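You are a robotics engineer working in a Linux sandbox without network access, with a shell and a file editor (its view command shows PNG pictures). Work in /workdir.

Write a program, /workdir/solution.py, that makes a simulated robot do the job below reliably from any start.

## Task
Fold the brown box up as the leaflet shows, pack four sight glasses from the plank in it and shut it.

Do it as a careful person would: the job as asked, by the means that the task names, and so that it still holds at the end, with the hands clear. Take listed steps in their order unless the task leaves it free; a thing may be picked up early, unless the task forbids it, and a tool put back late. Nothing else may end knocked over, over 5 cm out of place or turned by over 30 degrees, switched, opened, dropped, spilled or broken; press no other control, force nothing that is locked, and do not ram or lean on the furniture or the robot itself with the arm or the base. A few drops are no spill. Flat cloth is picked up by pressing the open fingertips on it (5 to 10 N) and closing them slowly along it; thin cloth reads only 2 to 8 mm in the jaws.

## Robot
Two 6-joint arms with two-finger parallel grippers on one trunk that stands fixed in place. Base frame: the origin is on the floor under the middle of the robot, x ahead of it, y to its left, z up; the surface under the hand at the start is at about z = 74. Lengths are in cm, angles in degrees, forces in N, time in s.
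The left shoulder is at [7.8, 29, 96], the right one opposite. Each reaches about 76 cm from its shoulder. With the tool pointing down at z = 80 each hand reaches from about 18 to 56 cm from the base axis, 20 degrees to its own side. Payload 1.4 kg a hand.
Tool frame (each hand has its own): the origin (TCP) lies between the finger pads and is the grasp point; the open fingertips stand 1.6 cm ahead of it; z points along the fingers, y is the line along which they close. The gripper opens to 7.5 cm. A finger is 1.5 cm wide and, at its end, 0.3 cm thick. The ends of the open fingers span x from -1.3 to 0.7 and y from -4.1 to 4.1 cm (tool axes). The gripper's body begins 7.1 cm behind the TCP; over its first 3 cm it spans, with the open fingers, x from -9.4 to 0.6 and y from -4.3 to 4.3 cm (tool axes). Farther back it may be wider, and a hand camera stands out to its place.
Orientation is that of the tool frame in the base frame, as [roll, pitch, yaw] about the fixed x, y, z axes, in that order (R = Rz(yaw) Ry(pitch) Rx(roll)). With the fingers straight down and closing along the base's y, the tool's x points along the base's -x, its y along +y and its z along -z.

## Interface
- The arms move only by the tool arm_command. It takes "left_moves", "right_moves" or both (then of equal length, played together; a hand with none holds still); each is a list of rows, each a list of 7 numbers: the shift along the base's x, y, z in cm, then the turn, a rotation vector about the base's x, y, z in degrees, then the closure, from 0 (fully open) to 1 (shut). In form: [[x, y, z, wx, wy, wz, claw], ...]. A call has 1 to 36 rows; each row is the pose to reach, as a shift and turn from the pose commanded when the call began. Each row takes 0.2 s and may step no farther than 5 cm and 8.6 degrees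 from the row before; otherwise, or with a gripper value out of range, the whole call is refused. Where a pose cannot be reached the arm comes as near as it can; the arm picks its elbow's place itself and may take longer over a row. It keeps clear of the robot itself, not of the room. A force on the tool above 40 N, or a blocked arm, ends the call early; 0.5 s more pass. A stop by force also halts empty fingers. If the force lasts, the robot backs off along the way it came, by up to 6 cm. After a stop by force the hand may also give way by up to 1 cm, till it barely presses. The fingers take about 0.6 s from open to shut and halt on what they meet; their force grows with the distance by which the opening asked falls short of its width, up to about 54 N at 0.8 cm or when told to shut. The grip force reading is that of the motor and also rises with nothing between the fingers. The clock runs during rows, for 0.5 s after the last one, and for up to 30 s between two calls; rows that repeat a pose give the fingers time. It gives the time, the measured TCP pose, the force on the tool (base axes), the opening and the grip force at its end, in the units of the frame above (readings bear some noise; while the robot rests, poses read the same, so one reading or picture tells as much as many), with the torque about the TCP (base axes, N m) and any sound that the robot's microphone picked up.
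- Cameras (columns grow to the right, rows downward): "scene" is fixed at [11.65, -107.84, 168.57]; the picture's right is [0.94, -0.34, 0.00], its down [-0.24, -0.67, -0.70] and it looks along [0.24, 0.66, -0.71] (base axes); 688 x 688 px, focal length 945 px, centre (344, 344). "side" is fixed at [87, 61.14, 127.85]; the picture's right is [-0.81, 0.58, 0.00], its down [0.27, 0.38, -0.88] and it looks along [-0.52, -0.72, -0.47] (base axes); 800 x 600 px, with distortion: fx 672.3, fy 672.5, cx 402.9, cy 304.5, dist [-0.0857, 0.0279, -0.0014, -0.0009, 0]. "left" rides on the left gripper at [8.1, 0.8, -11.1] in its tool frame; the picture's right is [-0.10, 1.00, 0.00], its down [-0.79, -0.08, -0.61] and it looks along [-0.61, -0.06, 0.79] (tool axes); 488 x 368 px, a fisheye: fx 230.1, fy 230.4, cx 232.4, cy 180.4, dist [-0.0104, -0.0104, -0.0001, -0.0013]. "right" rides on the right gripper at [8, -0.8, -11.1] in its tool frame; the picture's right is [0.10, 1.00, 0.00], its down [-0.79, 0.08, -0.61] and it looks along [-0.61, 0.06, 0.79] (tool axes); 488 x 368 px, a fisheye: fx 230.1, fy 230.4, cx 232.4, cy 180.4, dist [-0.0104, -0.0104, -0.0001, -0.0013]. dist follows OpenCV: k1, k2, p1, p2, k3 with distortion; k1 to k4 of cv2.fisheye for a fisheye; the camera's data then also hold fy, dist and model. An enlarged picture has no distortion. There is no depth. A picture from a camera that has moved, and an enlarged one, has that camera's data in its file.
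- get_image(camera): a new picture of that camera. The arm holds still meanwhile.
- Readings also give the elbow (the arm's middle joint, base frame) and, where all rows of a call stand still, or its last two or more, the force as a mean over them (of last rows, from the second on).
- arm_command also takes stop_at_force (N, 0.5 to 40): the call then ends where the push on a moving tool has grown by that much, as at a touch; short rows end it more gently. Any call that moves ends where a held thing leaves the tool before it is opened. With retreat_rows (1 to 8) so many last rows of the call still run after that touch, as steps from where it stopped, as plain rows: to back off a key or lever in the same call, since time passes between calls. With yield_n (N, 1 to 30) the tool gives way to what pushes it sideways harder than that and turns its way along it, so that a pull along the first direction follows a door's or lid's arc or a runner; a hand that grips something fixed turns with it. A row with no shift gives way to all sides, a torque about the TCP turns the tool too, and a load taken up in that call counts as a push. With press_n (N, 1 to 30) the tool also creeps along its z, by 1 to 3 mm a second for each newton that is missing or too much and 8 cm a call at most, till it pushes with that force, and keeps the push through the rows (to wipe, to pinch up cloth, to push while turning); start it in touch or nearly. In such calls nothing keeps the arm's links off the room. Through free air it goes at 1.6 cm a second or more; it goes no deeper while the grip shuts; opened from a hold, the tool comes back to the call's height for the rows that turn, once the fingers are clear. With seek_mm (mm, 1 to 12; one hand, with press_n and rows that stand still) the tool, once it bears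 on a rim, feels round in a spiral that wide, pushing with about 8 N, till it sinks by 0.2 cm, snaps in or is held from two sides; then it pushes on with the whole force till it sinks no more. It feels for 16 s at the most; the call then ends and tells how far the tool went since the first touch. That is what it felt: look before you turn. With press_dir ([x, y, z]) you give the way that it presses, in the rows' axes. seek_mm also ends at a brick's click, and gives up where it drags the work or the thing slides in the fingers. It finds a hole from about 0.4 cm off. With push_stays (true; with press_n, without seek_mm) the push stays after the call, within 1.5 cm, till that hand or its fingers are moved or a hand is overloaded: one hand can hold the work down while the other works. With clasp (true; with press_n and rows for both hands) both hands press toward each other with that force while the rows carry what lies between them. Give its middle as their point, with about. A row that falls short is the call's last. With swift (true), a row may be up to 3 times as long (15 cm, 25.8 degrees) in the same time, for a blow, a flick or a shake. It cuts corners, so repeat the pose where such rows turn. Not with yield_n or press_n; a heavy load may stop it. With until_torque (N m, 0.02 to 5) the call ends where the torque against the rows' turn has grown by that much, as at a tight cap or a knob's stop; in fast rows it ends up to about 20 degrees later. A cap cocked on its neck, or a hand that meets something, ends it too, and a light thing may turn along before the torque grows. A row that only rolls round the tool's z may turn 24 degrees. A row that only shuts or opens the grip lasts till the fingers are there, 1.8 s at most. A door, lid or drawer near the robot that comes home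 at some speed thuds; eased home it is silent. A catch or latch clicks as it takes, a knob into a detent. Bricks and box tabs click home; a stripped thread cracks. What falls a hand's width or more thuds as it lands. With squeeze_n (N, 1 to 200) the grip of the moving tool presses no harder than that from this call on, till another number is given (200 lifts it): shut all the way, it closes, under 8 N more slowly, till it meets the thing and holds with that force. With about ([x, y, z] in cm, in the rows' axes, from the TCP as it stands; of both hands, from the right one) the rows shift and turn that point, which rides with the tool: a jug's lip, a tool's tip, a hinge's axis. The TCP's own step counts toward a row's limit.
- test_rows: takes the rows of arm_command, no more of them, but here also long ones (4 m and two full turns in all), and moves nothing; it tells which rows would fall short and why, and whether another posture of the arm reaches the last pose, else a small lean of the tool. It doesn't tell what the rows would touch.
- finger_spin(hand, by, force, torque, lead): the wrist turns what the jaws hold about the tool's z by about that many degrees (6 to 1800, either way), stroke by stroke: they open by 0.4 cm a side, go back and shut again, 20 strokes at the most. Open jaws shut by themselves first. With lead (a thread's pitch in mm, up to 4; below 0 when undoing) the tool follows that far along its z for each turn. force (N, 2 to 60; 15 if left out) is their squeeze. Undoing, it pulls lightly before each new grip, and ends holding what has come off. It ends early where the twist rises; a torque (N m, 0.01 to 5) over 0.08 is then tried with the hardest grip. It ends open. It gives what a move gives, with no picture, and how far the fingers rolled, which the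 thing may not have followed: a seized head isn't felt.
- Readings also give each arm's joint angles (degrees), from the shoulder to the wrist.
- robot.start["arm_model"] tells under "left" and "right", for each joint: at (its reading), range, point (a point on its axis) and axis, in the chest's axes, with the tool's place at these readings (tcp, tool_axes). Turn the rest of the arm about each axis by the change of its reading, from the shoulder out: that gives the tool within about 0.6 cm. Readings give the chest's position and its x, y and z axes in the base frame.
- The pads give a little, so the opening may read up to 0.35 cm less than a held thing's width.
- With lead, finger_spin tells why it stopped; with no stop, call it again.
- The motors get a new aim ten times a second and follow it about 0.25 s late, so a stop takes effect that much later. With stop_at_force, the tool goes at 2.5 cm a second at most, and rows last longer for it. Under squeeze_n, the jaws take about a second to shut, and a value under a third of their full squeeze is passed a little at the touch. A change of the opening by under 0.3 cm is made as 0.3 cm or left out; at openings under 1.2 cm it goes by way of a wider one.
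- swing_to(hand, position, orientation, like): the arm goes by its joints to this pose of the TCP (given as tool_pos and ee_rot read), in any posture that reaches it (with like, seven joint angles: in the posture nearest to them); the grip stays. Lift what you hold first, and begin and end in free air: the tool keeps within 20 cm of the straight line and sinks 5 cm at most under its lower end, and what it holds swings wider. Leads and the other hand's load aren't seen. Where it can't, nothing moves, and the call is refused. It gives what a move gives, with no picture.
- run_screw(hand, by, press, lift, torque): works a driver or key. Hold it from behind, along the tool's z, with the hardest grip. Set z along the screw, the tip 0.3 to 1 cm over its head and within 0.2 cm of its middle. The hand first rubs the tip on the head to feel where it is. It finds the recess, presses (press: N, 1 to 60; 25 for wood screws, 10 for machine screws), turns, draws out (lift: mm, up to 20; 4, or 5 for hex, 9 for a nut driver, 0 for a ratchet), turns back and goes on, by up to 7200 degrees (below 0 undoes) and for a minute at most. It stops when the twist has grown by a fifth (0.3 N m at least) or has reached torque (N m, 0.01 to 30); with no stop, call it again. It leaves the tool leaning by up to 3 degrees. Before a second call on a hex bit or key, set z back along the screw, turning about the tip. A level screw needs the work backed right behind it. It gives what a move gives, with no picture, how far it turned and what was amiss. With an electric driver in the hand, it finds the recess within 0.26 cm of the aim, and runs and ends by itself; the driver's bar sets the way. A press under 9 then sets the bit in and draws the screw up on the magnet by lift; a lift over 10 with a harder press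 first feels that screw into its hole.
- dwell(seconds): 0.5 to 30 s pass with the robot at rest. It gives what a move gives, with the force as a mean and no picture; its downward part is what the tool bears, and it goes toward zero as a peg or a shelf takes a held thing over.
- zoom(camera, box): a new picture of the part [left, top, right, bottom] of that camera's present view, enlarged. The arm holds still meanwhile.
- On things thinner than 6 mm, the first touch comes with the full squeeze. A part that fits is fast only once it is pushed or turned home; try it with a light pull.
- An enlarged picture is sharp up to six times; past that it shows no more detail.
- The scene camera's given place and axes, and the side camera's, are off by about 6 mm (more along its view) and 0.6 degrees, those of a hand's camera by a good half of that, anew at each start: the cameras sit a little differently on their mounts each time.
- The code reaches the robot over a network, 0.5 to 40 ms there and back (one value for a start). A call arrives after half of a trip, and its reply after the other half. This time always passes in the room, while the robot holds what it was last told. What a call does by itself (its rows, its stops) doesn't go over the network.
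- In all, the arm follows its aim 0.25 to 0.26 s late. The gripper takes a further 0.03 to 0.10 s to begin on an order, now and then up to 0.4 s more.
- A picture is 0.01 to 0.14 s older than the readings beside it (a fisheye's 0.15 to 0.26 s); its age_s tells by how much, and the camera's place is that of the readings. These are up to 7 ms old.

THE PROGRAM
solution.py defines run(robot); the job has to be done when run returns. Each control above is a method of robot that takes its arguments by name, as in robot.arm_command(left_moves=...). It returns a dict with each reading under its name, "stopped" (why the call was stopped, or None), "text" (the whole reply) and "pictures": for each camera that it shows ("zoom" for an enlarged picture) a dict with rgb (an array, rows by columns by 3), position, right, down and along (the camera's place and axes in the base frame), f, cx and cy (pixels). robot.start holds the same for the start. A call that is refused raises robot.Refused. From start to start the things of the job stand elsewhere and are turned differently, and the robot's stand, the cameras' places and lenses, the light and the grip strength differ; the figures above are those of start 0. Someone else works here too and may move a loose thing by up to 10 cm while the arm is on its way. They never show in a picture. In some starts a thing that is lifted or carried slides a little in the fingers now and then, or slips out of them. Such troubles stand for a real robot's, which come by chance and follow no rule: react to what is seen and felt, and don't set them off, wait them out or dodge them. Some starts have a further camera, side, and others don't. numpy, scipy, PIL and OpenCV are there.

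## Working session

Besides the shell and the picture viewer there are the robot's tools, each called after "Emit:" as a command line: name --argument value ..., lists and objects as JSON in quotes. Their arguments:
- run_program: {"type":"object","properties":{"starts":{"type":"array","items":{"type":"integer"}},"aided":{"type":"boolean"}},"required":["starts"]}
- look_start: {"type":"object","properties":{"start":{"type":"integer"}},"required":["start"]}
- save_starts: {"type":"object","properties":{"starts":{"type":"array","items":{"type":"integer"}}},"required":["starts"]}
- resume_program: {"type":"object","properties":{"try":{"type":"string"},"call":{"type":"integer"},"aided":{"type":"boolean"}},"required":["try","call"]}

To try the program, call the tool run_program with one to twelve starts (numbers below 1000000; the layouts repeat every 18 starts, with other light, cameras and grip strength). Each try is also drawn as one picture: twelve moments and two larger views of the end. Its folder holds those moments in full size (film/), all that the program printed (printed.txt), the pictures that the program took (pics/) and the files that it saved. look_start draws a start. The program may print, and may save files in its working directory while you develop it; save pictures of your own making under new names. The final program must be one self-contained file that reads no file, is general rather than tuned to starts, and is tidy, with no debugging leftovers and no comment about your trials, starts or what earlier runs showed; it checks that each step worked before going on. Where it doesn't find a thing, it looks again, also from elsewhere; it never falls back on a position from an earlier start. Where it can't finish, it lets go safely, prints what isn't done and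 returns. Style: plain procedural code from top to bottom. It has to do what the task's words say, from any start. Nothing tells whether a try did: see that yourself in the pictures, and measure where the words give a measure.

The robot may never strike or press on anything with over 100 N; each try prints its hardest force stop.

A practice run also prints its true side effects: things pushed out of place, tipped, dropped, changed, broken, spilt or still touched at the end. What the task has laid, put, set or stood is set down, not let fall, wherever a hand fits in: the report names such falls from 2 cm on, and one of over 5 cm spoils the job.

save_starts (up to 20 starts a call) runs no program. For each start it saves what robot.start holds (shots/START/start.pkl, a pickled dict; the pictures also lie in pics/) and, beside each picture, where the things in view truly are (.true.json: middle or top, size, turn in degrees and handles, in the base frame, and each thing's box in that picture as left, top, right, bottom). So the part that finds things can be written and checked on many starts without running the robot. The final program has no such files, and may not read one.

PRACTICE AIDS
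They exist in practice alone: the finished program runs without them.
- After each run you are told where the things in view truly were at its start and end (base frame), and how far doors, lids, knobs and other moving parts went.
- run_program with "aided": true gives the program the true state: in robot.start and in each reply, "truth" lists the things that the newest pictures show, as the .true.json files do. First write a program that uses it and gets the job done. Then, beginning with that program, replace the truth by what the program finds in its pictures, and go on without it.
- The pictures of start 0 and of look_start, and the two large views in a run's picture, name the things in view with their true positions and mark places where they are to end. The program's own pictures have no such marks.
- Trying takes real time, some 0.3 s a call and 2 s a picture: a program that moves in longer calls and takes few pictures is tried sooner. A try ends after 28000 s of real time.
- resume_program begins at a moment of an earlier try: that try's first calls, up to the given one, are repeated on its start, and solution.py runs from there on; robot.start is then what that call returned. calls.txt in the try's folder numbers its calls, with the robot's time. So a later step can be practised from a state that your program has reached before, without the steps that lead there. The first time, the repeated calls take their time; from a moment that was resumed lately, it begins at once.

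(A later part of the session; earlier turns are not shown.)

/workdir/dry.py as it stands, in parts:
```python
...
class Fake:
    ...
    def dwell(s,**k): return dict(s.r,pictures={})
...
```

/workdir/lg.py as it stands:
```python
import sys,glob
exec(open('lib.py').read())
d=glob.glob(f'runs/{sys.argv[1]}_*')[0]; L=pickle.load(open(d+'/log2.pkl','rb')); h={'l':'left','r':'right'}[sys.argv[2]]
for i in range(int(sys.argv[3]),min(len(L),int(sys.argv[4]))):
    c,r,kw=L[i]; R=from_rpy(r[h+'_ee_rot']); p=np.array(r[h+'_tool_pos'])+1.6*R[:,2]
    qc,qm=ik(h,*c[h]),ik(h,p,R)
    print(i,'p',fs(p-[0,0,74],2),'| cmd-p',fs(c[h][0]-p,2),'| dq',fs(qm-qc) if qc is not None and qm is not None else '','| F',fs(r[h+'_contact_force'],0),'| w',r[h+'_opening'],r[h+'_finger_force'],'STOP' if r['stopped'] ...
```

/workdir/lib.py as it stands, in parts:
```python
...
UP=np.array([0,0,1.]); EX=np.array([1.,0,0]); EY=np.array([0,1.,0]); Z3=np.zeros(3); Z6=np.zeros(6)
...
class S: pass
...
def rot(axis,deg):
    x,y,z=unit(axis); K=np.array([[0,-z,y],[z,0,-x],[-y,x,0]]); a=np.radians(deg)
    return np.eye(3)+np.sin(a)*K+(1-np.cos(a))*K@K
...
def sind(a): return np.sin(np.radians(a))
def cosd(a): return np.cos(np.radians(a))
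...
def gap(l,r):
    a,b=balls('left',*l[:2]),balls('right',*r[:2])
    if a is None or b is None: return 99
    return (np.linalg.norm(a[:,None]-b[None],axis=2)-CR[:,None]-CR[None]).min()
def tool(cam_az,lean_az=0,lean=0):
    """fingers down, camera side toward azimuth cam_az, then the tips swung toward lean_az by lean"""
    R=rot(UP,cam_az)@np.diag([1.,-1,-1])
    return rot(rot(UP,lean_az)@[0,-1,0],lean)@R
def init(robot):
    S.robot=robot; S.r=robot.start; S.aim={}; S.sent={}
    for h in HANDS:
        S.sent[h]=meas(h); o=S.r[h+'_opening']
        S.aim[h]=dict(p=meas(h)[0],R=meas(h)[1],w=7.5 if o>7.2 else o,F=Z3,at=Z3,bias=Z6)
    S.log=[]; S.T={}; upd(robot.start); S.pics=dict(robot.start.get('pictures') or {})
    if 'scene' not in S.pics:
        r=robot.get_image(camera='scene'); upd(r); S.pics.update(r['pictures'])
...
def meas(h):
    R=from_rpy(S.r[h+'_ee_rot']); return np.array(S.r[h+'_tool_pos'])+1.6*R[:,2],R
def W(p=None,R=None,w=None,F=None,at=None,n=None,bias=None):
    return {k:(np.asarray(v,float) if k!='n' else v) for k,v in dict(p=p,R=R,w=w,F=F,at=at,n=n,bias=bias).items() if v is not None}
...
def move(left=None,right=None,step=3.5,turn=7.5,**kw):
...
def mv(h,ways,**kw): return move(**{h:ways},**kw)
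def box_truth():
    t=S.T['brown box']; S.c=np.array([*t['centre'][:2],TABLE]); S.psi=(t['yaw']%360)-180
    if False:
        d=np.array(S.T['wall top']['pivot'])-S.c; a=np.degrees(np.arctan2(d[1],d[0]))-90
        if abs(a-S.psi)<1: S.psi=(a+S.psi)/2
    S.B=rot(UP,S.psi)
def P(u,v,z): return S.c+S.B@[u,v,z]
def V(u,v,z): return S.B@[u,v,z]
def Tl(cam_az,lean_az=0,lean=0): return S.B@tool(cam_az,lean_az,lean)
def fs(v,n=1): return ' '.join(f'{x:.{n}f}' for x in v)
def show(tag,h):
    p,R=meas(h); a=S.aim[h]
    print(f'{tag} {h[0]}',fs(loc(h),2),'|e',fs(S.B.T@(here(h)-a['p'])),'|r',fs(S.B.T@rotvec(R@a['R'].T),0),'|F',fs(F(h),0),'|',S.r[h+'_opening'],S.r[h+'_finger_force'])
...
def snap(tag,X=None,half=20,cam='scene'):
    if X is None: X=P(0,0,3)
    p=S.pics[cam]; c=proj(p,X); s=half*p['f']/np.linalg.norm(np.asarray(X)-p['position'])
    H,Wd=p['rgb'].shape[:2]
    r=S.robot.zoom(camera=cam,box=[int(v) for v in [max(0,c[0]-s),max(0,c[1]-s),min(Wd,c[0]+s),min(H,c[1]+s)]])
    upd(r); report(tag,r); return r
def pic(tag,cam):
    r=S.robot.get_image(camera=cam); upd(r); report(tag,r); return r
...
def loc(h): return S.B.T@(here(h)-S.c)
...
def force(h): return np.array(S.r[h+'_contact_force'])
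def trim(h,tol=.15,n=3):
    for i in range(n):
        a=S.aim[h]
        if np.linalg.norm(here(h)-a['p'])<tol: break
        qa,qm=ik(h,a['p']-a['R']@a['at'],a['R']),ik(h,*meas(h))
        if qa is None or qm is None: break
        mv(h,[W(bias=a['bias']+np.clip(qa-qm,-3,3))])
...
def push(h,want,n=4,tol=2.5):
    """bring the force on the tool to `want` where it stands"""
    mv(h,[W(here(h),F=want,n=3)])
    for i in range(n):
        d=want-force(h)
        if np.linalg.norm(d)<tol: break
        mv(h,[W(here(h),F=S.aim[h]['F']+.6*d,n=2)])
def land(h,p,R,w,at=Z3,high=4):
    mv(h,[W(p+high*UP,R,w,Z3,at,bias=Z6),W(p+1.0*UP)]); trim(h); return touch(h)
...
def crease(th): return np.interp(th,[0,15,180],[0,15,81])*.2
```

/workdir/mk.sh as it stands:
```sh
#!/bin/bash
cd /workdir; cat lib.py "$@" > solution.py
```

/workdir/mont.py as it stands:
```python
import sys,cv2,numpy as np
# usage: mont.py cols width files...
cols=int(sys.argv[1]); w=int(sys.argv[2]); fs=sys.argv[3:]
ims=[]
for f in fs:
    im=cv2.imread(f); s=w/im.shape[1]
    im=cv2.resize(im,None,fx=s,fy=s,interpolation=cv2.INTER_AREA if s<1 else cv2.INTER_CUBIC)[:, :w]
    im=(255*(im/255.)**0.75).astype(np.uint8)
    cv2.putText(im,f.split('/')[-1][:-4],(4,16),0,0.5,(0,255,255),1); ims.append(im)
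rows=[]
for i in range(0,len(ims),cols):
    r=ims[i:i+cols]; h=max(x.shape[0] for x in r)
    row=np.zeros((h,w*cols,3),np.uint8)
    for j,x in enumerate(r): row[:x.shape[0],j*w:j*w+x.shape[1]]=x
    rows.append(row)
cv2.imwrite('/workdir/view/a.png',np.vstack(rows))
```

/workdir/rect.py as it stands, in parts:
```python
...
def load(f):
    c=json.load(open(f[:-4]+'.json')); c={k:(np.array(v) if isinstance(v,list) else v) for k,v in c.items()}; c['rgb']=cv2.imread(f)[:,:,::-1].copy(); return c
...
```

View /workdir/view/a.png

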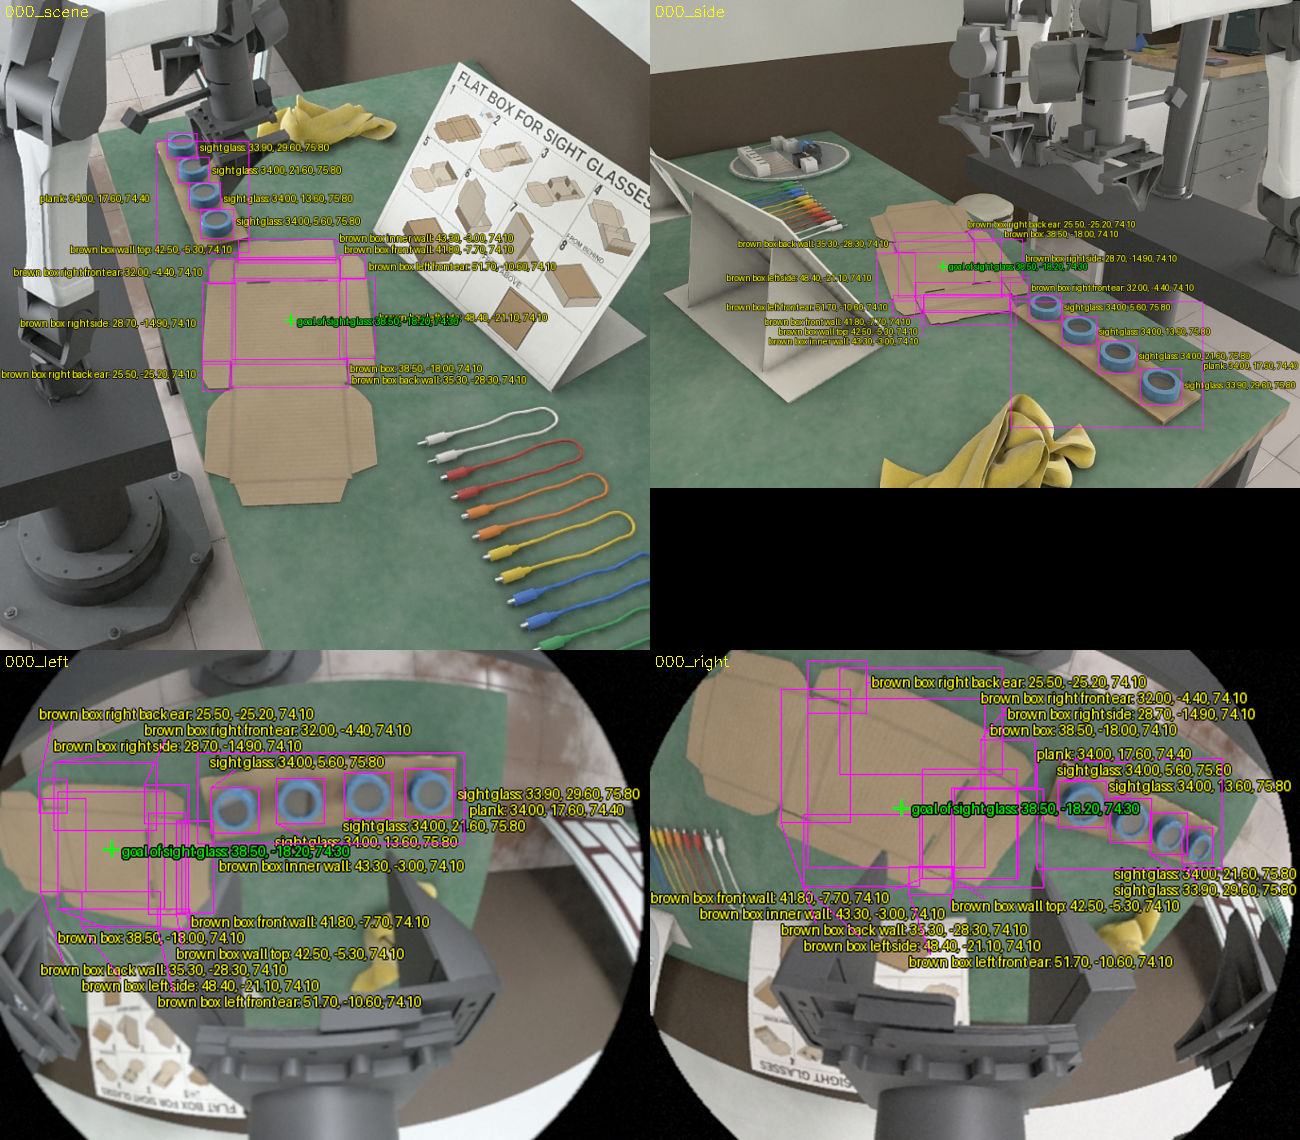

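```bash
cd /workdir && ls runs && tail -5 runs/025_*/calls.txt && grep -n "==" runs/025_*/printed.txt | head -40; grep -n "==" runs/023_*/printed.txt | head -40; cat e2.py
```

```text
002_start4
003_start15
004_start15
005_start15
006_start11
007_start11
008_start15
009_start15
010_start15
011_start15
012_start15
013_start8
014_start15
015_start15
016_start15
017_start15
018_start15
019_start15
020_start15
021_start15
022_start15
023_start15
024_start15
025_start15
026_start15
027_start15
028_start15
029_start15
030_start15
031_start15
110 125.8 s arm_command
111 127.3 s arm_command
112 127.3 s zoom
113 129.6 s arm_command
114 129.7 s zoom
2:== 30 box 43.7 -17.1 6; NfE 32
3:== rel box 43.7 -17.1 6; NfE 9
7:== 30 box 43.7 -17.3 5; NfE 42
8:== rel box 43.7 -17.3 5; NfE 16
9:== ('z', 4) box 43.7 -17.3 5; NfE 16
10:== rel box 43.7 -17.3 5; NfE 16
11:== ('z', 3) box 43.7 -17.3 5; NfE 16
12:== rel box 43.7 -17.3 5; NfE 16
13:== ('z', 2) box 43.7 -17.3 5; NfE 16
14:== rel box 43.7 -17.3 5; NfE 16
15:== ('z', 1) box 43.7 -17.3 5; NfE 16
16:== rel box 43.7 -17.3 5; NfE 16
17:== ('z', 0.3) box 43.7 -17.3 5; NfE 16
18:== rel box 43.7 -17.3 5; NfE 16
20:== 14 box 43.2 -17.3 6; NfE 16
21:== rel box 43.2 -17.3 6; NfE 16
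23:== 21 box 42.7 -17.3 6; NS 4; NfE 16
24:== rel box 42.7 -17.3 6; NS 4; NfE 16
26:== 35 box 42.4 -17.4 5; NS 13; NfE 16
27:== rel box 42.4 -17.4 5; NS 13; NfE 16
29:== 35 box 42.3 -17.5 5; NS 49; NfE 16; fW 1
30:== rel box 42.3 -17.5 5; NS 22; NfE 16; fW 1
3:== c box 43.3 -16.9 6
5:== 12 box 43.3 -16.9 6; NS 18
7:== 20 box 43.4 -16.9 6; NS 3
9:== 28 box 43.4 -16.9 6; NS 3
11:== 36 box 43.4 -16.9 6; NS 3
12:== rel box 43.6 -16.9 6; NS 3
15:== c box 43.3 -16.9 6; NS 3
17:== 12 box 43.3 -16.9 6; NS 19
19:== 20 box 43.3 -16.9 6; NS 30
21:== 30 box 43.5 -16.9 5; NS 9
23:== 35 box 43.4 -16.9 5; NS 9
25:== 35 box 43.4 -16.9 5; NS 9
26:== rel box 44.4 -17.1 5; NS 9
29:== c box 44.5 -17.1 5; FbE 1; NS 9
31:== 12 box 44.5 -17.1 5; FbE 1; NS 9
33:== 20 box 44.5 -17.1 5; FbE 1; NS 9
35:== 28 box 44.5 -17.1 4; FbE 1; NS 9
37:== 36 box 44.5 -17.1 4; FbE 1; NS 9
38:== rel box 44.4 -17.1 5; FbE 1; NS 9
41:== c box 44.5 -17.1 5; FbE 1; NS 9
43:== 12 box 44.5 -17.1 5; FbE 1; NS 9
45:== 20 box 44.5 -17.1 5; FbE 1; NS 9
47:== 30 box 44.5 -17.1 4; FbE 1; NS 9
49:== 35 box 44.6 -17.1 4; FbE 1; NS 9
51:== 35 box 44.7 -17.1 4; FbE 1; NS 9
52:== rel box 44.1 -17.2 5; FbE 1; NS 9
def run(robot):
    init(robot); S.c=np.array([0,0,74.]); S.B=np.eye(3)
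    move(left=[(np.array([30,30,92.]),tool(180),1)],right=[(np.array([30,-30,92.]),tool(180),1)])
    rng=np.random.default_rng(int(robot.start['right_tool_pos'][0]*100)); out=[]
    def pose(h,c,s):
        while True:
            p=c+rng.uniform(-1,1,3)*s; p[2]=abs(p[2]-74)+74
            base=np.degrees(np.arctan2(p[1]-(30 if h=='left' else -30),p[0]-6))
            R=tool(base+180+rng.uniform(-115,115),rng.uniform(0,360),rng.uniform(0,55))
            if margin(h,p,R)>2: return p,R
    while len(out)<260:
        a,b=('left','right') if rng.random()<.5 else ('right','left')
        pa,Ra=pose(a,np.array([36,-12,74]),np.array([12,12,8])); pb,Rb=pose(b,pa,np.array([9,9,5]))
        d=unit([rng.uniform(-1,.5),1 if b=='left' else -1,rng.uniform(0,.3)])
        ws={a:[(pa,Ra)]*30,b:[(pb+d*k,Rb) for k in np.linspace(24,-5,30)]}
        if min(margin(b,p,R) for p,R in ws[b])<0: continue
        rows={}
        for h in ws:
            p0,R0=S.cmd[h]; p1,R1=ws[h][0]
            pre=[(p0+(p1-p0)*t,Rot.from_rotvec(Rot.from_matrix(R1@R0.T).as_rotvec()*t).as_matrix()@R0) for t in (.25,.5,.75)]
            if min(margin(h,p,R) for p,R in pre)<0: break
            rows[h+'_moves']=[[*map(float,(p-1.6*R[:,2])-(p0-1.6*R0[:,2])),*map(float,rotvec(R@R0.T)),1.] for p,R in pre+ws[h]]
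        else:
            try: t=robot.test_rows(**rows)['text']
            except robot.Refused as e: t='REF '+str(e)
            out.append((a,b,ws,t))
    pickle.dump(out,open('coll.pkl','wb'))
    for o in out[:3]: print(o[0],o[3][:400])
```

```bash
cd /workdir && cat > e1.py <<'EOF'
def wallway(th,s=-1,v=-3,r=3.3,extra=0):
    # tip position / force for wall s (-1 near, +1 far) at angle th
    if th<=90:
        e=np.array([8.25+4.3*cosd(th)+.3*sind(th)+.1,.15+4.23*sind(th)-1.0])
    else:
        e=np.array([8.25+r*cosd(th)+.4*sind(th),.15+r*sind(th)-.3*cosd(th)])
    f=crease(th)*(1 if th<=90 else 1.25)
    Ft=f*np.array([sind(th),-cosd(th)])+np.interp(th,[20,70],[6,0])*np.array([cosd(th),sind(th)])
    R=rot(V(0,s,0),np.interp(th,[40,120],[18,0]))@Tl(90,90,22)
    return W(P(s*e[0],v,max(e[1],.4)),R,0,V(s*Ft[0],0,Ft[1]))
def run(robot):
    init(robot); pic('a','side'); pic('a','scene'); box_truth()
    move(right=[W(P(-12,-6,10),Tl(180)),W(P(-15,-3,6),wallway(22)['R'],0)],left=[W(P(0,15,12),Tl(215,-60,32),0)])
    land('left',P(0,5,.3),Tl(215,-60,32),0); push('left',25*UP)
    w=wallway(22); mv('right',[W(w['p']+V(-1.5,0,0.2),w['R'])]); trim('right'); show('pre','right')
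    mv('right',[w],step=.5); show('c','right'); pic('c','side')
    mv('right',[wallway(t) for t in range(30,91,10)],step=1); show('90','right'); pic('90','side')
    def rel(a,b):
        mv('right',[wallway(t) for t in range(a,b,-10)]+[W(P(-14,-3,3),F=Z3)],step=1.5); pic('rel','side')
    rel(90,60)
    mv('right',[wallway(t) for t in range(50,91,10)],step=1); pic('90','side'); robot.dwell(seconds=25); S.r=robot.dwell(seconds=1); show('90','right'); pic('90 held','side')
    rel(90,60); robot.dwell(seconds=25); pic('waited','side')
    for top in (120,150,170):
        mv('right',[wallway(t) for t in range(60,top+1,10)],step=1); show(top,'right'); pic(top,'side')
        rel(top,70)
    show('h','left')
EOF
./mk.sh e1.py; python3 dry.py 15
```

```text
15 []
```

Emit:
resume_program --try "025_start15" --call 114 --aided true

```text
start 15: the program ran to its end; ended at 236 s after 44 calls; force stops 0; side effects: sg box is still touched; picture: runs/032_start15/film.png
truly, at the start (base frame, cm): brown box middle [43.7, -16.9, 74.1], turned -174.0 degrees; sight glass middle [48.5, 8.7, 75.8], turned 80.0 degrees; brown box inside top [43.7, -17.1, 74.3], turned -174.0 degrees; sight glass middle [32.5, 8.7, 75.8], turned 0.0 degrees; sight glass middle [56.5, 8.7, 75.8], turned 120.0 degrees; sight glass middle [40.5, 8.7, 75.8], turned 40.0 degrees; plank middle [44.5, 8.7, 74.4], turned -90.0 degrees; brown box right side middle [33.4, -18.0, 74.1], turned to 0.0 degrees (shut 90.0, open 0.0); brown box right front ear middle [32.3, -7.0, 74.1], turned to -0.0 degrees (shut 90.0, open 0.0); brown box inner wall middle [42.1, -1.3, 74.1], turned to 0.0 degrees (shut 90.0, open 0.0); brown box wall top middle [42.3, -3.7, 74.1], turned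 to -0.0 degrees (shut 90.0, open 0.0); brown box front wall middle [42.6, -6.2, 74.1], turned to -0.0 degrees (shut 90.0, open 0.0); brown box right back ear middle [34.5, -28.7, 74.1], turned to 0.0 degrees (shut 90.0, open 0.0); brown box back wall middle [44.8, -27.7, 74.1], turned to -0.0 degrees (shut 90.0, open 0.0); brown box left front ear middle [52.8, -4.9, 74.1], turned to -0.0 degrees (shut 90.0, open 0.0); duster middle [64.8, 21.9, 76.0], its own corners [[53.0, 22.4, 74.1], [65.1, 27.8, 74.1], [76.0, 13.9, 76.5], [72.8, 23.3, 75.8]], 21% lying open
truly, at the end (base frame, cm): brown box middle [42.9, -17.4, 74.1], turned -173.0 degrees; sight glass middle [48.5, 8.7, 75.8], turned 80.0 degrees; brown box inside top [42.9, -17.5, 74.3], turned -173.0 degrees; sight glass middle [32.5, 8.7, 75.8], turned 0.0 degrees; sight glass middle [56.5, 8.7, 75.8], turned 120.0 degrees; sight glass middle [40.5, 8.7, 75.8], turned 40.0 degrees; brown box front wall middle [41.7, -6.6, 74.2], turned to 0.9 degrees (shut 90.0, open 0.0); brown box right side middle [32.9, -18.5, 75.1], turned to 25.9 degrees (shut 90.0, open 0.0); brown box wall top middle [41.4, -4.1, 74.2], turned to -0.0 degrees (shut 90.0, open 0.0); brown box right back ear middle [34.1, -29.2, 75.1], turned to 0.2 degrees (shut 90.0, open 0.0); brown box inner wall middle [41.1, -1.7, 74.3], turned to -0.0 degrees (shut 90.0, open 0.0); brown box right front ear middle [32.0, -7.6, 75.8], turned to 16.3 degrees (shut 90.0, open 0.0); brown box left front ear middle [51.9, -5.2, 74.2], turned to 0.3 degrees (shut 90.0, open 0.0); brown box left side middle [53.1, -16.2, 74.2], turned to 0.1 degrees (shut 90.0, open 0.0); brown box back wall middle [44.1, -28.1, 74.2], turned to 0.1 degrees (shut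 90.0, open 0.0); brown box right lid wing middle [36.0, -39.7, 74.2], turned to 0.0 degrees (shut 90.0, open 0.0)
truly, parts that move: brown box right side turns from 90 (shut) to 0 (open) degrees: 0 at the start, 0 to 56.7 on the way, 25.9 at the end; brown box right front ear turns from 90 (shut) to 0 (open) degrees: -0 at the start, -0 to 16.3 on the way, 16.3 at the end; brown box inner wall turns from 90 (shut) to 0 (open) degrees: 0 at the start, 0 to 0 on the way, -0 at the end; brown box wall top turns from 90 (shut) to 0 (open) degrees: -0 at the start, -0 to -0 on the way, -0 at the end; brown box front wall turns from 90 (shut) to 0 (open) degrees: -0 at the start, -0 to 0.9 on the way, 0.9 at the end; brown box right back ear turns from 90 (shut) to 0 (open) degrees: 0 at the start, 0 to 0.2 on the way, 0.2 at the end; brown box back wall turns from 90 (shut) to 0 (open) degrees: -0 at the start, -0 to 0.1 on the way, 0.1 at the end; brown box left front ear turns from 90 (shut) to 0 (open) degrees: -0 at the start, -0 to 0.4 on the way, 0.3 at the end
== a box 42.3 -17.5 5; NS 22; NfE 16; fW 1
== a box 42.3 -17.5 5; NS 22; NfE 16; fW 1
pre r -13.96 -2.99 0.93 |e -0.0 0.0 -0.0 |r 0 -0 -0 |F 1 -1 -2 | 0.0 40.5
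c r -12.23 -3.21 1.02 |e 0.2 -0.2 0.3 |r 0 -1 -0 |F -10 -1 4 | 0.0 41.0
== c box 42.4 -17.6 5; fW 1; NS 17; NfE 16
90 r -9.85 -3.16 3.40 |e -1.2 -0.2 0.0 |r 2 2 1 |F -17 -7 13 | 0.0 40.3
== 90 box 42.9 -17.4 6; fW 1; NS 57; NfE 16
== rel box 42.9 -17.3 6; fW 1; NS 26; NfE 16
== 90 box 42.9 -17.4 7; fW 1; NS 26; NfE 16
90 r -4.57 -3.52 4.11 |e 4.1 -0.5 0.7 |r 1 -9 -2 |F -1 -1 1 | 0.0 41.4
== 90 held box 42.9 -17.4 7; fW 1; NS 26; NfE 16
== rel box 42.9 -17.4 7; fW 1; NS 26; NfE 16
== waited box 42.9 -17.4 7; fW 1; NS 26; NfE 16
120 r -1.25 -4.30 3.14 |e 5.7 -1.3 -0.0 |r -1 -12 -3 |F -2 -0 1 | 0.0 40.9
== 120 box 42.9 -17.4 7; fW 1; NS 26; NfE 16
== rel box 42.9 -17.4 7; fW 1; NS 26; NfE 16
150 r -1.49 -4.79 1.12 |e 4.1 -1.8 -0.9 |r -3 -8 -2 |F -2 0 1 | 0.0 40.8
== 150 box 42.9 -17.4 7; fW 1; NS 26; NfE 16
== rel box 42.9 -17.4 7; fW 1; NS 26; NfE 16
170 r -2.03 -4.94 0.29 |e 3.0 -1.9 -0.7 |r -4 -6 -3 |F -1 -5 18 | 0.0 40.4
== 170 box 42.9 -17.4 7; fW 1; NS 26; NfE 16
== rel box 42.9 -17.4 7; fW 1; NS 26; NfE 16
h l -0.33 5.89 -0.73 |e 0.1 0.4 -0.6 |r 1 -0 1 |F 0 1 24 | 0.0 40.3
```

```bash
cd /workdir && cat > e1.py <<'EOF'
def wallway(th,s=-1,v=-3,r=3.2):
    # tip position / force for wall s (-1 near, +1 far) at angle th
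    lean=np.interp(th,[60,130],[33,0])
    if th<=90:
        off=np.interp(th,[22,90],[1.6,1.0])
        e=np.array([8.25+4.25*cosd(th)+.15*sind(th)+.3-off*sind(lean-6),.15+4.23*sind(th)-off*cosd(lean)])
    else:
        e=np.array([8.25+r*cosd(th)+.4*sind(th),.15+r*sind(th)-.3*cosd(th)])
    f=crease(th)*(1 if th<=90 else 1.25)
    Ft=f*np.array([sind(th),-cosd(th)])+np.interp(th,[20,70],[4,0])*np.array([cosd(th),sind(th)])
    R=rot(V(0,s,0),lean)@Tl(90,90,22)
    return W(P(s*e[0],v,max(e[1],.2)),R,0,V(s*Ft[0],0,Ft[1]))
def run(robot):
    init(robot); pic('a','side'); box_truth()
    move(right=[W(P(-12,-6,10),Tl(180)),W(P(-15,-3,6),wallway(22)['R'],0)],left=[W(P(0,15,12),Tl(215,-60,32),0)])
    land('left',P(0,5,.3),Tl(215,-60,32),0); push('left',25*UP)
    w=wallway(22); mv('right',[W(w['p']+V(-1.5,0,0.2),w['R'])]); trim('right'); show('pre','right')
    mv('right',[w],step=.5); show('c','right'); pic('c','side')
    def go(a,b):
        mv('right',[wallway(t) for t in range(a,b+1,10)],step=1); show(b,'right'); pic(b,'side')
    go(30,60); go(70,90)
    def rel(a):
        mv('right',[wallway(t) for t in range(a,10,-10)]+[W(w['p']+V(-1.5,0,0.2),F=Z3)],step=1.5); pic('rel','side')
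    rel(90)
    go(30,90); robot.dwell(seconds=25); S.r=robot.dwell(seconds=1); show('90','right'); pic('90 held','side')
    rel(90); robot.dwell(seconds=25); pic('waited','side')
    for top in (120,150,170):
        go(30,top)
        rel(top)
    show('h','left')
EOF
./mk.sh e1.py; python3 dry.py 15
```

```text
15 []
```

Emit:
resume_program --try "025_start15" --call 114 --aided true

```text
start 15: the program ran to its end; ended at 236 s after 43 calls; force stops 1, the hardest at 40 N; side effects: sg box is still touched; picture: runs/033_start15/film.png
truly, at the start (base frame, cm): brown box middle [43.7, -16.9, 74.1], turned -174.0 degrees; sight glass middle [48.5, 8.7, 75.8], turned 80.0 degrees; brown box inside top [43.7, -17.1, 74.3], turned -174.0 degrees; sight glass middle [32.5, 8.7, 75.8], turned 0.0 degrees; sight glass middle [56.5, 8.7, 75.8], turned 120.0 degrees; sight glass middle [40.5, 8.7, 75.8], turned 40.0 degrees; plank middle [44.5, 8.7, 74.4], turned -90.0 degrees; brown box right side middle [33.4, -18.0, 74.1], turned to 0.0 degrees (shut 90.0, open 0.0); brown box right front ear middle [32.3, -7.0, 74.1], turned to -0.0 degrees (shut 90.0, open 0.0); brown box inner wall middle [42.1, -1.3, 74.1], turned to 0.0 degrees (shut 90.0, open 0.0); brown box wall top middle [42.3, -3.7, 74.1], turned to -0.0 degrees (shut 90.0, open 0.0); brown box front wall middle [42.6, -6.2, 74.1], turned to -0.0 degrees (shut 90.0, open 0.0); brown box right back ear middle [34.5, -28.7, 74.1], turned to 0.0 degrees (shut 90.0, open 0.0); brown box back wall middle [44.8, -27.7, 74.1], turned to -0.0 degrees (shut 90.0, open 0.0); brown box left front ear middle [52.8, -4.9, 74.1], turned to -0.0 degrees (shut 90.0, open 0.0); duster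 middle [64.8, 21.9, 76.0], its own corners [[53.0, 22.4, 74.1], [65.1, 27.8, 74.1], [76.0, 13.9, 76.5], [72.8, 23.3, 75.8]], 21% lying open
truly, at the end (base frame, cm): brown box middle [45.4, -17.0, 74.1], turned -166.0 degrees; sight glass middle [48.5, 8.7, 75.8], turned 80.0 degrees; brown box inside top [45.5, -17.2, 74.3], turned -166.0 degrees; sight glass middle [32.5, 8.7, 75.8], turned 0.0 degrees; sight glass middle [56.5, 8.7, 75.8], turned 120.0 degrees; sight glass middle [40.5, 8.7, 75.8], turned 40.0 degrees; brown box front wall middle [42.8, -6.5, 74.2], turned to 0.9 degrees (shut 90.0, open 0.0); brown box wall top middle [42.2, -4.1, 74.2], turned to 0.0 degrees (shut 90.0, open 0.0); brown box right side middle [35.7, -19.5, 75.2], turned to 30.1 degrees (shut 90.0, open 0.0); brown box right front ear middle [33.4, -8.8, 75.9], turned to 16.3 degrees (shut 90.0, open 0.0); brown box inner wall middle [41.6, -1.7, 74.3], turned to -0.0 degrees (shut 90.0, open 0.0); brown box right back ear middle [38.4, -29.9, 75.2], turned to 0.2 degrees (shut 90.0, open 0.0); brown box left front ear middle [52.7, -3.8, 74.2], turned to 1.1 degrees (shut 90.0, open 0.0); brown box left side middle [55.4, -14.5, 74.2], turned to 0.2 degrees (shut 90.0, open 0.0); brown box back wall middle [48.1, -27.5, 74.2], turned to 0.1 degrees (shut 90.0, open 0.0); plank middle [44.5, 8.7, 74.4], turned -90.0 degrees
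truly, parts that move: brown box right side turns from 90 (shut) to 0 (open) degrees: 0 at the start, 0 to 64 on the way, 30.1 at the end; brown box right front ear turns from 90 (shut) to 0 (open) degrees: -0 at the start, -0 to 16.3 on the way, 16.3 at the end; brown box inner wall turns from 90 (shut) to 0 (open) degrees: 0 at the start, 0 to 0 on the way, -0 at the end; brown box wall top turns from 90 (shut) to 0 (open) degrees: -0 at the start, -0 to 0.1 on the way, 0 at the end; brown box front wall turns from 90 (shut) to 0 (open) degrees: -0 at the start, -0 to 4.7 on the way, 0.9 at the end; brown box right back ear turns from 90 (shut) to 0 (open) degrees: 0 at the start, 0 to 0.2 on the way, 0.2 at the end; brown box back wall turns from 90 (shut) to 0 (open) degrees: -0 at the start, -2.2 to 0.2 on the way, 0.1 at the end; brown box left front ear turns from 90 (shut) to 0 (open) degrees: -0 at the start, -0 to 4.4 on the way, 1.1 at the end
== a box 42.3 -17.5 5; NS 22; NfE 16; fW 1
STOP row 2 (right hand): the force on the tool passed 
pre r -13.78 -2.63 0.34 |e 0.0 0.0 0.0 |r 0 0 0 |F 0 1 -1 | 0.0 0.0
c r -11.71 -2.96 0.54 |e 0.1 0.0 0.1 |r -0 -0 0 |F -5 -1 1 | 0.0 0.1
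== c box 42.7 -17.6 5; NS 21; fW 1; NfE 16
60 r -9.43 -3.57 2.94 |e 0.8 -0.6 0.2 |r -2 -2 0 |F -3 -2 -5 | 0.0 0.2
== 60 box 43.7 -17.7 9 tilt 3; NS 48; fW 3; NfE 16; FfE 3; bW -1
90 r -6.23 -3.84 3.97 |e 2.2 -0.8 0.5 |r -3 -6 -0 |F -5 -3 -1 | 0.0 0.0
== 90 box 45.7 -17.0 15 tilt 5; NS 64; fW 5; NfE 16; FfE 4; bW -2
== rel box 45.5 -16.9 14; fW 1; NS 30; NfE 16; FfE 1
90 r -5.35 -3.45 4.68 |e 3.1 -0.5 1.2 |r -1 -8 -0 |F -2 1 1 | 0.0 0.1
== 90 box 45.5 -16.9 14; fW 1; NS 30; NfE 16; FfE 1
90 r -5.62 -3.44 4.50 |e 2.9 -0.4 1.1 |r -1 -7 -1 |F -1 0 0 | 0.0 0.0
== 90 held box 45.5 -16.9 14; fW 1; NS 30; NfE 16; FfE 1
== rel box 45.5 -17.0 14; fW 1; NS 30; NfE 16; FfE 1
== waited box 45.5 -17.0 14; fW 1; NS 30; NfE 16; FfE 1
120 r -2.30 -3.98 3.50 |e 4.7 -1.0 0.4 |r -2 -11 -2 |F -1 -0 1 | 0.0 0.1
== 120 box 45.5 -17.0 14; fW 1; NS 30; NfE 16; FfE 1
== rel box 45.5 -17.0 14; fW 1; NS 30; NfE 16; FfE 1
150 r -2.60 -4.42 1.19 |e 3.1 -1.4 -0.8 |r -5 -7 -1 |F -3 0 2 | 0.0 0.0
== 150 box 45.5 -17.0 14; fW 1; NS 30; NfE 16; FfE 1
== rel box 45.4 -17.0 14; fW 1; NS 30; NfE 16; FfE 1
170 r -3.28 -4.55 0.29 |e 1.9 -1.6 -0.7 |r -4 -4 -1 |F -2 -7 21 | 0.0 0.1
== 170 box 45.4 -17.0 14; fW 1; NS 30; NfE 16; FfE 1
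== rel box 45.4 -17.0 14; fW 1; NS 30; NfE 16; FfE 1
h l 0.78 4.85 0.62 |e 0.9 -0.3 0.1 |r -1 -2 1 |F 2 2 5 | 0.0 40.9
```

```bash
cd /workdir && python3 lg.py 033 r 0 14; python3 - <<'EOF'
s=open('e1.py').read()
s=s.replace("w=wallway(22); mv('right',[W(w['p']+V(-1.5,0,0.2),w['R'])]); trim('right'); show('pre','right')",
"w=wallway(22); land('right',P(-13.5,-3,.4),w['R'],0); show('pre','right'); S.z0=loc('right')[2]; w=wallway(22)")
s=s.replace("max(e[1],.2))","max(e[1]+.3,S.z0))").replace("def wallway","S.z0=.4\ndef wallway")
open('e1.py','w').write(s)
EOF
./mk.sh e1.py; python3 dry.py 15
```

```text
0 p 27.33 -21.78 5.52 | cmd-p 0.28 -0.02 0.48 | dq 1.1 1.2 -3.1 5.8 -1.6 1.4 | F 1 -0 0 | w 0.0 40.4 
1 p 28.02 -21.82 5.83 | cmd-p -0.40 0.03 0.17 | dq 1.1 1.1 -2.9 3.8 -1.3 0.0 | F 1 0 -0 | w 0.0 40.8 
2 p 28.01 -21.82 5.83 | cmd-p -0.40 0.03 0.17 | dq 1.1 1.1 -3.0 4.0 -1.4 0.0 | F 1 0 -0 | w 0.0 40.5 
3 p 28.01 -21.82 5.83 | cmd-p -0.40 0.03 0.17 | dq 1.1 1.1 -3.0 4.0 -1.4 0.0 | F 1 0 1 | w 0.0 40.9 
4 p 28.00 -21.82 5.83 | cmd-p -0.39 0.03 0.17 | dq 1.1 1.1 -3.0 4.0 -1.4 0.0 | F 1 0 1 | w 0.0 40.5 
5 p 28.00 -21.82 5.83 | cmd-p -0.39 0.03 0.17 | dq 1.1 1.1 -3.0 4.0 -1.4 0.0 | F 1 1 0 | w 0.0 41.6 
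6 p 28.00 -21.82 5.83 | cmd-p -0.39 0.03 0.17 | dq 1.1 1.1 -3.0 4.0 -1.4 0.0 | F 1 0 0 | w 0.0 40.0 
7 p 28.00 -21.82 5.83 | cmd-p -0.39 0.03 0.17 | dq 1.1 1.1 -3.0 4.0 -1.4 0.0 | F 1 -0 0 | w 0.0 40.4 
8 p 28.00 -21.82 5.83 | cmd-p -0.39 0.03 0.17 | dq 1.1 1.1 -3.0 4.0 -1.4 0.0 | F -0 -1 0 | w 0.0 40.8 
9 p 28.00 -21.82 5.83 | cmd-p -0.39 0.03 0.17 | dq 1.1 1.1 -3.0 4.0 -1.4 0.0 | F 2 0 -1 | w 0.0 41.2 
10 p 28.01 -21.82 5.83 | cmd-p -0.39 0.03 0.17 | dq 1.1 1.1 -2.9 3.9 -1.3 0.0 | F 1 -0 0 | w 0.0 40.7 
11 p 28.80 -21.32 0.34 | cmd-p 0.49 -0.33 0.25 | dq 0.6 -1.7 -2.4 8.4 -0.0 -0.1 | F 0 1 -1 | w 0.0 0.0 STOP
12 p 30.89 -21.47 0.54 | cmd-p 1.56 -0.27 0.72 | dq 0.2 -0.4 0.2 4.5 -0.3 1.2 | F -5 -2 1 | w 0.0 0.1 
13 p 33.21 -21.88 2.94 | cmd-p 1.27 0.27 1.03 | dq -0.0 -0.1 0.3 3.3 -1.7 2.3 | F -3 -3 -5 | w 0.0 0.2 
15 []
```

Emit:
resume_program --try "025_start15" --call 114 --aided true

```text
start 15: the program ran to its end; ended at 248 s after 57 calls; force stops 1, the hardest at 40 N; side effects: sg box is still touched; picture: runs/034_start15/film.png
truly, at the start (base frame, cm): brown box middle [43.7, -16.9, 74.1], turned -174.0 degrees; sight glass middle [48.5, 8.7, 75.8], turned 80.0 degrees; brown box inside top [43.7, -17.1, 74.3], turned -174.0 degrees; sight glass middle [32.5, 8.7, 75.8], turned 0.0 degrees; sight glass middle [56.5, 8.7, 75.8], turned 120.0 degrees; sight glass middle [40.5, 8.7, 75.8], turned 40.0 degrees; plank middle [44.5, 8.7, 74.4], turned -90.0 degrees; brown box right side middle [33.4, -18.0, 74.1], turned to 0.0 degrees (shut 90.0, open 0.0); brown box right front ear middle [32.3, -7.0, 74.1], turned to -0.0 degrees (shut 90.0, open 0.0); brown box inner wall middle [42.1, -1.3, 74.1], turned to 0.0 degrees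 (shut 90.0, open 0.0); brown box wall top middle [42.3, -3.7, 74.1], turned to -0.0 degrees (shut 90.0, open 0.0); brown box front wall middle [42.6, -6.2, 74.1], turned to -0.0 degrees (shut 90.0, open 0.0); brown box right back ear middle [34.5, -28.7, 74.1], turned to 0.0 degrees (shut 90.0, open 0.0); brown box back wall middle [44.8, -27.7, 74.1], turned to -0.0 degrees (shut 90.0, open 0.0); brown box left front ear middle [52.8, -4.9, 74.1], turned to -0.0 degrees (shut 90.0, open 0.0); duster middle [64.8, 21.9, 76.0], its own corners [[53.0, 22.4, 74.1], [65.1, 27.8, 74.1], [76.0, 13.9, 76.5], [72.8, 23.3, 75.8]], 21% lying open
truly, at the end (base frame, cm): brown box middle [44.3, -17.6, 74.1], turned -167.0 degrees; sight glass middle [48.5, 8.7, 75.8], turned 80.0 degrees; brown box inside top [44.3, -17.7, 74.3], turned -167.0 degrees; sight glass middle [32.5, 8.7, 75.8], turned 0.0 degrees; sight glass middle [56.5, 8.7, 75.8], turned 120.0 degrees; sight glass middle [40.5, 8.7, 75.8], turned 40.0 degrees; brown box front wall middle [41.9, -7.0, 74.1], turned to 0.0 degrees (shut 90.0, open 0.0); brown box right side middle [35.0, -19.6, 75.9], turned to 52.7 degrees (shut 90.0, open 0.0); brown box wall top middle [41.4, -4.6, 74.2], turned to -0.0 degrees (shut 90.0, open 0.0); brown box right front ear middle [32.9, -8.8, 76.1], turned to 7.9 degrees (shut 90.0, open 0.0); brown box inner wall middle [40.8, -2.2, 74.2], turned to 0.7 degrees (shut 90.0, open 0.0); brown box right back ear middle [37.4, -30.1, 75.8], turned to -1.2 degrees (shut 90.0, open 0.0); brown box left front ear middle [51.9, -4.5, 74.2], turned to 0.3 degrees (shut 90.0, open 0.0); brown box left side middle [54.3, -15.3, 74.2], turned to 0.1 degrees (shut 90.0, open 0.0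); brown box back wall middle [46.6, -28.1, 74.2], turned to 0.0 degrees (shut 90.0, open 0.0); brown box left back ear middle [56.7, -25.8, 74.2], turned to 1.1 degrees (shut 90.0, open 0.0)
truly, parts that move: brown box right side turns from 90 (shut) to 0 (open) degrees: 0 at the start, 0 to 124.4 on the way, 52.7 at the end; brown box right front ear turns from 90 (shut) to 0 (open) degrees: -0 at the start, -0 to 16.3 on the way, 7.9 at the end; brown box inner wall turns from 90 (shut) to 0 (open) degrees: 0 at the start, 0 to 0.7 on the way, 0.7 at the end; brown box wall top turns from 90 (shut) to 0 (open) degrees: -0 at the start, -0.4 to 0.7 on the way, -0 at the end; brown box front wall turns from 90 (shut) to 0 (open) degrees: -0 at the start, -0.1 to 0.9 on the way, 0 at the end; brown box right back ear turns from 90 (shut) to 0 (open) degrees: 0 at the start, -1.2 to 0.2 on the way, -1.2 at the end; brown box back wall turns from 90 (shut) to 0 (open) degrees: -0 at the start, -0 to 0.1 on the way, 0 at the end; brown box left front ear turns from 90 (shut) to 0 (open) degrees: -0 at the start, -0 to 0.4 on the way, 0.3 at the end
== a box 42.3 -17.5 5; NS 22; NfE 16; fW 1
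UNREACH right 0 1 -0.0
UNREACH right 0 1 -0.2
UNREACH right 0 1 -0.3
UNREACH right 0 1 -0.4
UNREACH right 0 1 -0.5
pre r -13.31 -2.95 0.10 |e 0.2 0.1 0.5 |r 1 -1 -0 |F -3 -3 6 | 0.0 40.8
UNREACH right 0 8 -0.2
c r -11.91 -3.19 0.68 |e -0.1 -0.2 -0.0 |r 0 -0 0 |F -10 -4 0 | 0.0 40.9
== c box 42.4 -17.7 5; NS 21; fW 1; NfE 16
60 r -9.49 -3.27 3.12 |e 0.7 -0.3 0.1 |r 0 -3 1 |F -5 -0 -6 | 0.0 40.7
== 60 box 42.6 -17.6 5; NS 66; fW 1; NfE 16
90 r -7.57 -3.01 3.31 |e 0.9 -0.0 -0.4 |r 2 -3 1 |F -13 -1 6 | 0.0 41.1
== 90 box 42.6 -17.6 5; NS 98; NfE 16
== rel box 42.6 -17.6 5; NS 50; NfE 16
90 r -7.53 -2.95 3.48 |e 0.9 0.1 -0.3 |r 2 -3 1 |F -11 -2 6 | 0.0 40.8
== 90 box 42.6 -17.6 5; NS 98; NfE 16; IW 1
90 r -7.29 -3.05 3.42 |e 1.2 -0.0 -0.3 |r 2 -3 1 |F -7 -0 3 | 0.0 40.7
== 90 held box 42.7 -17.6 6; NS 101; NfE 10
== rel box 42.7 -17.6 6; NS 59; NfE 14
== waited box 42.7 -17.6 6; NS 59; NfE 14
STOP row 17 (left hand): the force on the tool passed 
120 r -5.67 -3.19 3.39 |e 0.0 0.0 0.0 |r 0 0 0 |F -1 -2 2 | 0.0 40.6
== 120 box 43.0 -17.5 7; NS 124; WT 1; NbE -1; NfE 1; IW 1
== rel box 44.3 -17.6 13; NS 67; NfE 8; IW 1; NbE -1; FbE 1
150 r -2.25 -4.52 1.70 |e 3.4 -1.5 -0.6 |r -5 -8 -1 |F -2 -2 1 | 0.0 41.0
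== 150 box 44.3 -17.6 13; NS 67; NbE -1; NfE 8; IW 1; FbE 1
== rel box 44.3 -17.6 13; NS 57; NfE 8; IW 1; NbE -1; FbE 1
170 r -3.44 -4.75 0.43 |e 1.7 -1.8 -0.9 |r -6 -4 -0 |F 0 -1 10 | 0.0 41.0
== 170 box 44.3 -17.6 13; NS 57; NbE -1; NfE 8; IW 1
== rel box 44.3 -17.6 13; NS 53; NfE 8; IW 1; NbE -1; FbE 1
h l 0.82 4.65 0.64 |e 0.3 -0.2 0.1 |r -1 -1 0 |F 0 2 5 | 0.0 0.1
```

```bash
cd /workdir && python3 lg.py 034 l 28 37; python3 lg.py 034 r 33 36; ls runs/034*/pics | grep png | tr '\n' ' '; python3 mont.py 2 650 $(ls runs/034*/pics/*side.png | sed -n '4p;10p')
```

```text
28 p 41.58 -11.97 -0.57 | cmd-p -4.00 5.94 -4.68 | dq 0.1 -1.7 -1.4 -12.8 -5.1 2.5 | F -0 1 23 | w 0.0 41.4 
29 p 41.56 -11.98 -0.57 | cmd-p -3.98 5.95 -4.68 | dq 0.0 -1.7 -1.4 -12.8 -5.1 2.6 | F 0 -0 25 | w 0.0 40.9 
30 p 41.59 -11.98 -0.57 | cmd-p -4.02 5.95 -4.68 | dq 0.0 -1.7 -1.5 -12.8 -5.0 2.5 | F 0 -1 24 | w 0.0 39.9 
31 p 41.64 -11.98 -0.55 | cmd-p -4.06 5.95 -4.71 | dq 0.1 -1.7 -1.4 -12.9 -5.0 2.5 | F 0 1 24 | w 0.0 40.5 
32 p 42.37 -12.63 0.56 | cmd-p -4.79 6.60 -5.82 | dq 0.2 -2.3 -2.0 -13.8 -5.2 2.8 | F -1 4 8 | w 0.0 0.0 STOP
33 p 42.73 -12.78 0.64 | cmd-p -0.36 0.15 -0.09 | dq 0.0 0.1 0.3 -1.5 0.4 0.1 | F 1 1 6 | w 0.0 0.1 
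34 p 42.73 -12.78 0.64 | cmd-p -0.36 0.15 -0.09 | dq 0.0 0.1 0.3 -1.5 0.4 0.1 | F 1 1 6 | w 0.0 0.0 
35 p 42.72 -12.79 0.64 | cmd-p -0.35 0.16 -0.09 | dq -0.0 0.1 0.3 -1.5 0.4 0.1 | F 1 0 7 | w 0.0 0.0 
36 p 42.72 -12.79 0.64 | cmd-p -0.35 0.16 -0.09 | dq -0.0 0.1 0.3 -1.5 0.4 0.1 | F 1 0 6 | w 0.0 0.1 
33 p 29.49 -21.78 0.91 | cmd-p -0.20 0.13 -0.01 | dq 0.2 -0.2 0.2 -0.9 -0.8 -0.2 | F -0 1 -1 | w 0.0 40.8 
34 p 40.45 -22.20 1.70 | cmd-p -0.17 -0.23 -0.30 | dq 0.1 -0.3 0.1 -0.4 0.8 1.0 | F -2 -2 1 | w 0.0 41.0 
35 p 29.49 -21.73 0.91 | cmd-p -0.20 0.08 -0.01 | dq 0.3 -0.0 0.2 -1.0 -0.6 -0.3 | F -0 0 -3 | w 0.0 41.1 
137_zoom.png 138_scene.png 139_side.png 170_side.png 172_side.png 175_side.png 177_side.png 179_side.png 183_side.png 185_side.png 188_side.png 190_side.png 192_side.png 195_side.png 197_side.png 199_side.png 202_side.png 
```

View /workdir/view/a.png

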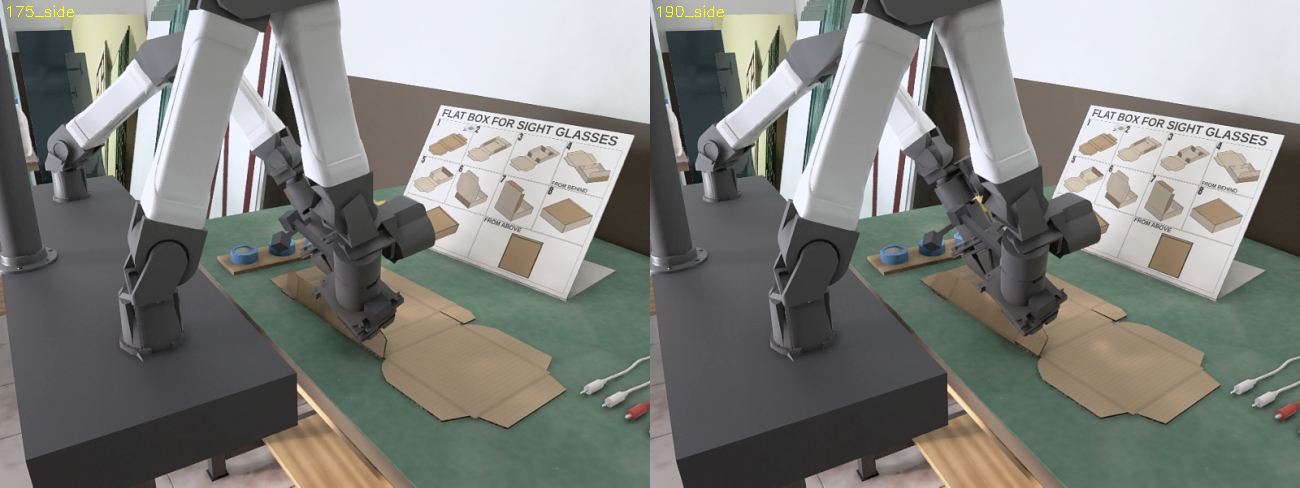

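```bash
cd /workdir && cat > t.py <<'EOF'
exec(open('lib.py').read())
import glob
L=pickle.load(open(glob.glob('runs/034_*')[0]+'/log2.pkl','rb'))
for i in range(24,33):
    c,r,kw=L[i]; S.r=r
    print(i,round(gap(meas('left'),meas('right')),1),round(gap(c['left'],c['right']),1), r['stopped'])
EOF
python3 t.py; grep -n "" runs/034*/calls.txt | sed -n '186,192p'
```

```text
24 10.7 12.6 None
25 10.8 12.5 None
26 9.8 11.6 None
27 9.1 12.0 None
28 7.9 12.3 None
29 10.6 12.7 None
30 8.0 12.3 None
31 10.6 12.7 None
32 7.2 11.7 stopped in row 17 (left hand): the force on the tool passed its limit at 40 N (the readings are from after the stop); the commanded pose is now the measured one
```

```bash
cd /workdir
cat > e1.py <<'EOF'
def load_offset(h):
    R=meas(h)[1]; M=np.array(S.r[h+'_moment'])*100+np.cross(-1.6*R[:,2],force(h))
    return np.cross(UP,M)/max(5,force(h)[2])
def compass(h,cam,out,uv,N,sq,top,t0=-9,turn=8):
    o=V(cosd(out),sind(out),0)
    side=-np.sign(Tl(cam)[:,1]@o)
    land(h,P(*uv,.5),Tl(cam,out,t0),7.5); push(h,N*UP); txt=f'{fs(loc(h))} lo'
    w=7.5
    for i in range(14):
        lo=load_offset(h)@o; txt+=f" {t0:.1f}:{lo:.1f}/{S.r[h+'_finger_force']:.0f}"
        if S.r[h+'_finger_force']>sq*.9 or w<5.5: break
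        if lo<2.2: w-=.35
        t0+=np.interp(lo,[0,2,3.5],[0,.7,1.5]); mv(h,[W(R=Tl(cam,out,t0),w=w,n=2)],squeeze_n=200)
    w0=S.r[h+'_opening']; at=np.array([0,side*w0/2,0]); a=S.aim[h]
    S.aim[h]={**a,'p':a['p']+a['R']@at,'at':at,'w':0.}
    mv(h,[W(R=Tl(cam,out,top+t0))],turn=turn,squeeze_n=sq)
    print(txt,f"w0 {w0} -> {S.r[h+'_opening']}/{S.r[h+'_finger_force']:.0f}"); snap(top,P(*uv,1),7)
    w=S.r[h+'_opening']; S.aim[h]['w']=w; a=S.aim[h]
    mv(h,[W(w=min(7.5,w+.8),F=Z3,n=2),W(a['p']+1.5*UP,w=7.5,n=2),W(a['p']+6*UP,Tl(cam,out,15))],squeeze_n=200); snap('rel',P(*uv,1),7); box_truth()
    return t0
def run(robot):
    init(robot); box_truth()
    move(right=[W(P(0,-5,12),Tl(270))],left=[W([25,20,95],tool(180))])
    for out,u in ((180,-9.5),(0,9.8)):
        t0=-5
        for i in range(3):
            t0=compass('right',270,out,(u,0),27,14,26,t0-4)
        mv('right',[W(P(0,0,10),Tl(270),at=Z3)])
EOF
./mk.sh e1.py; python3 dry.py 15
```

```text
15 [('UNREACH right 3 5 -99', 'UNREACH right '), ('UNREACH right 0 1 -99', 'UNREACH right '), ('UNREACH right 0 1 -99', 'UNREACH right '), ('UNREACH right 0 1 -99', 'UNREACH right '), ('UNREACH right 0 1 -99', 'UNREACH right '), ('UNREACH right 0 1 -99', 'UNREACH right ')]
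```

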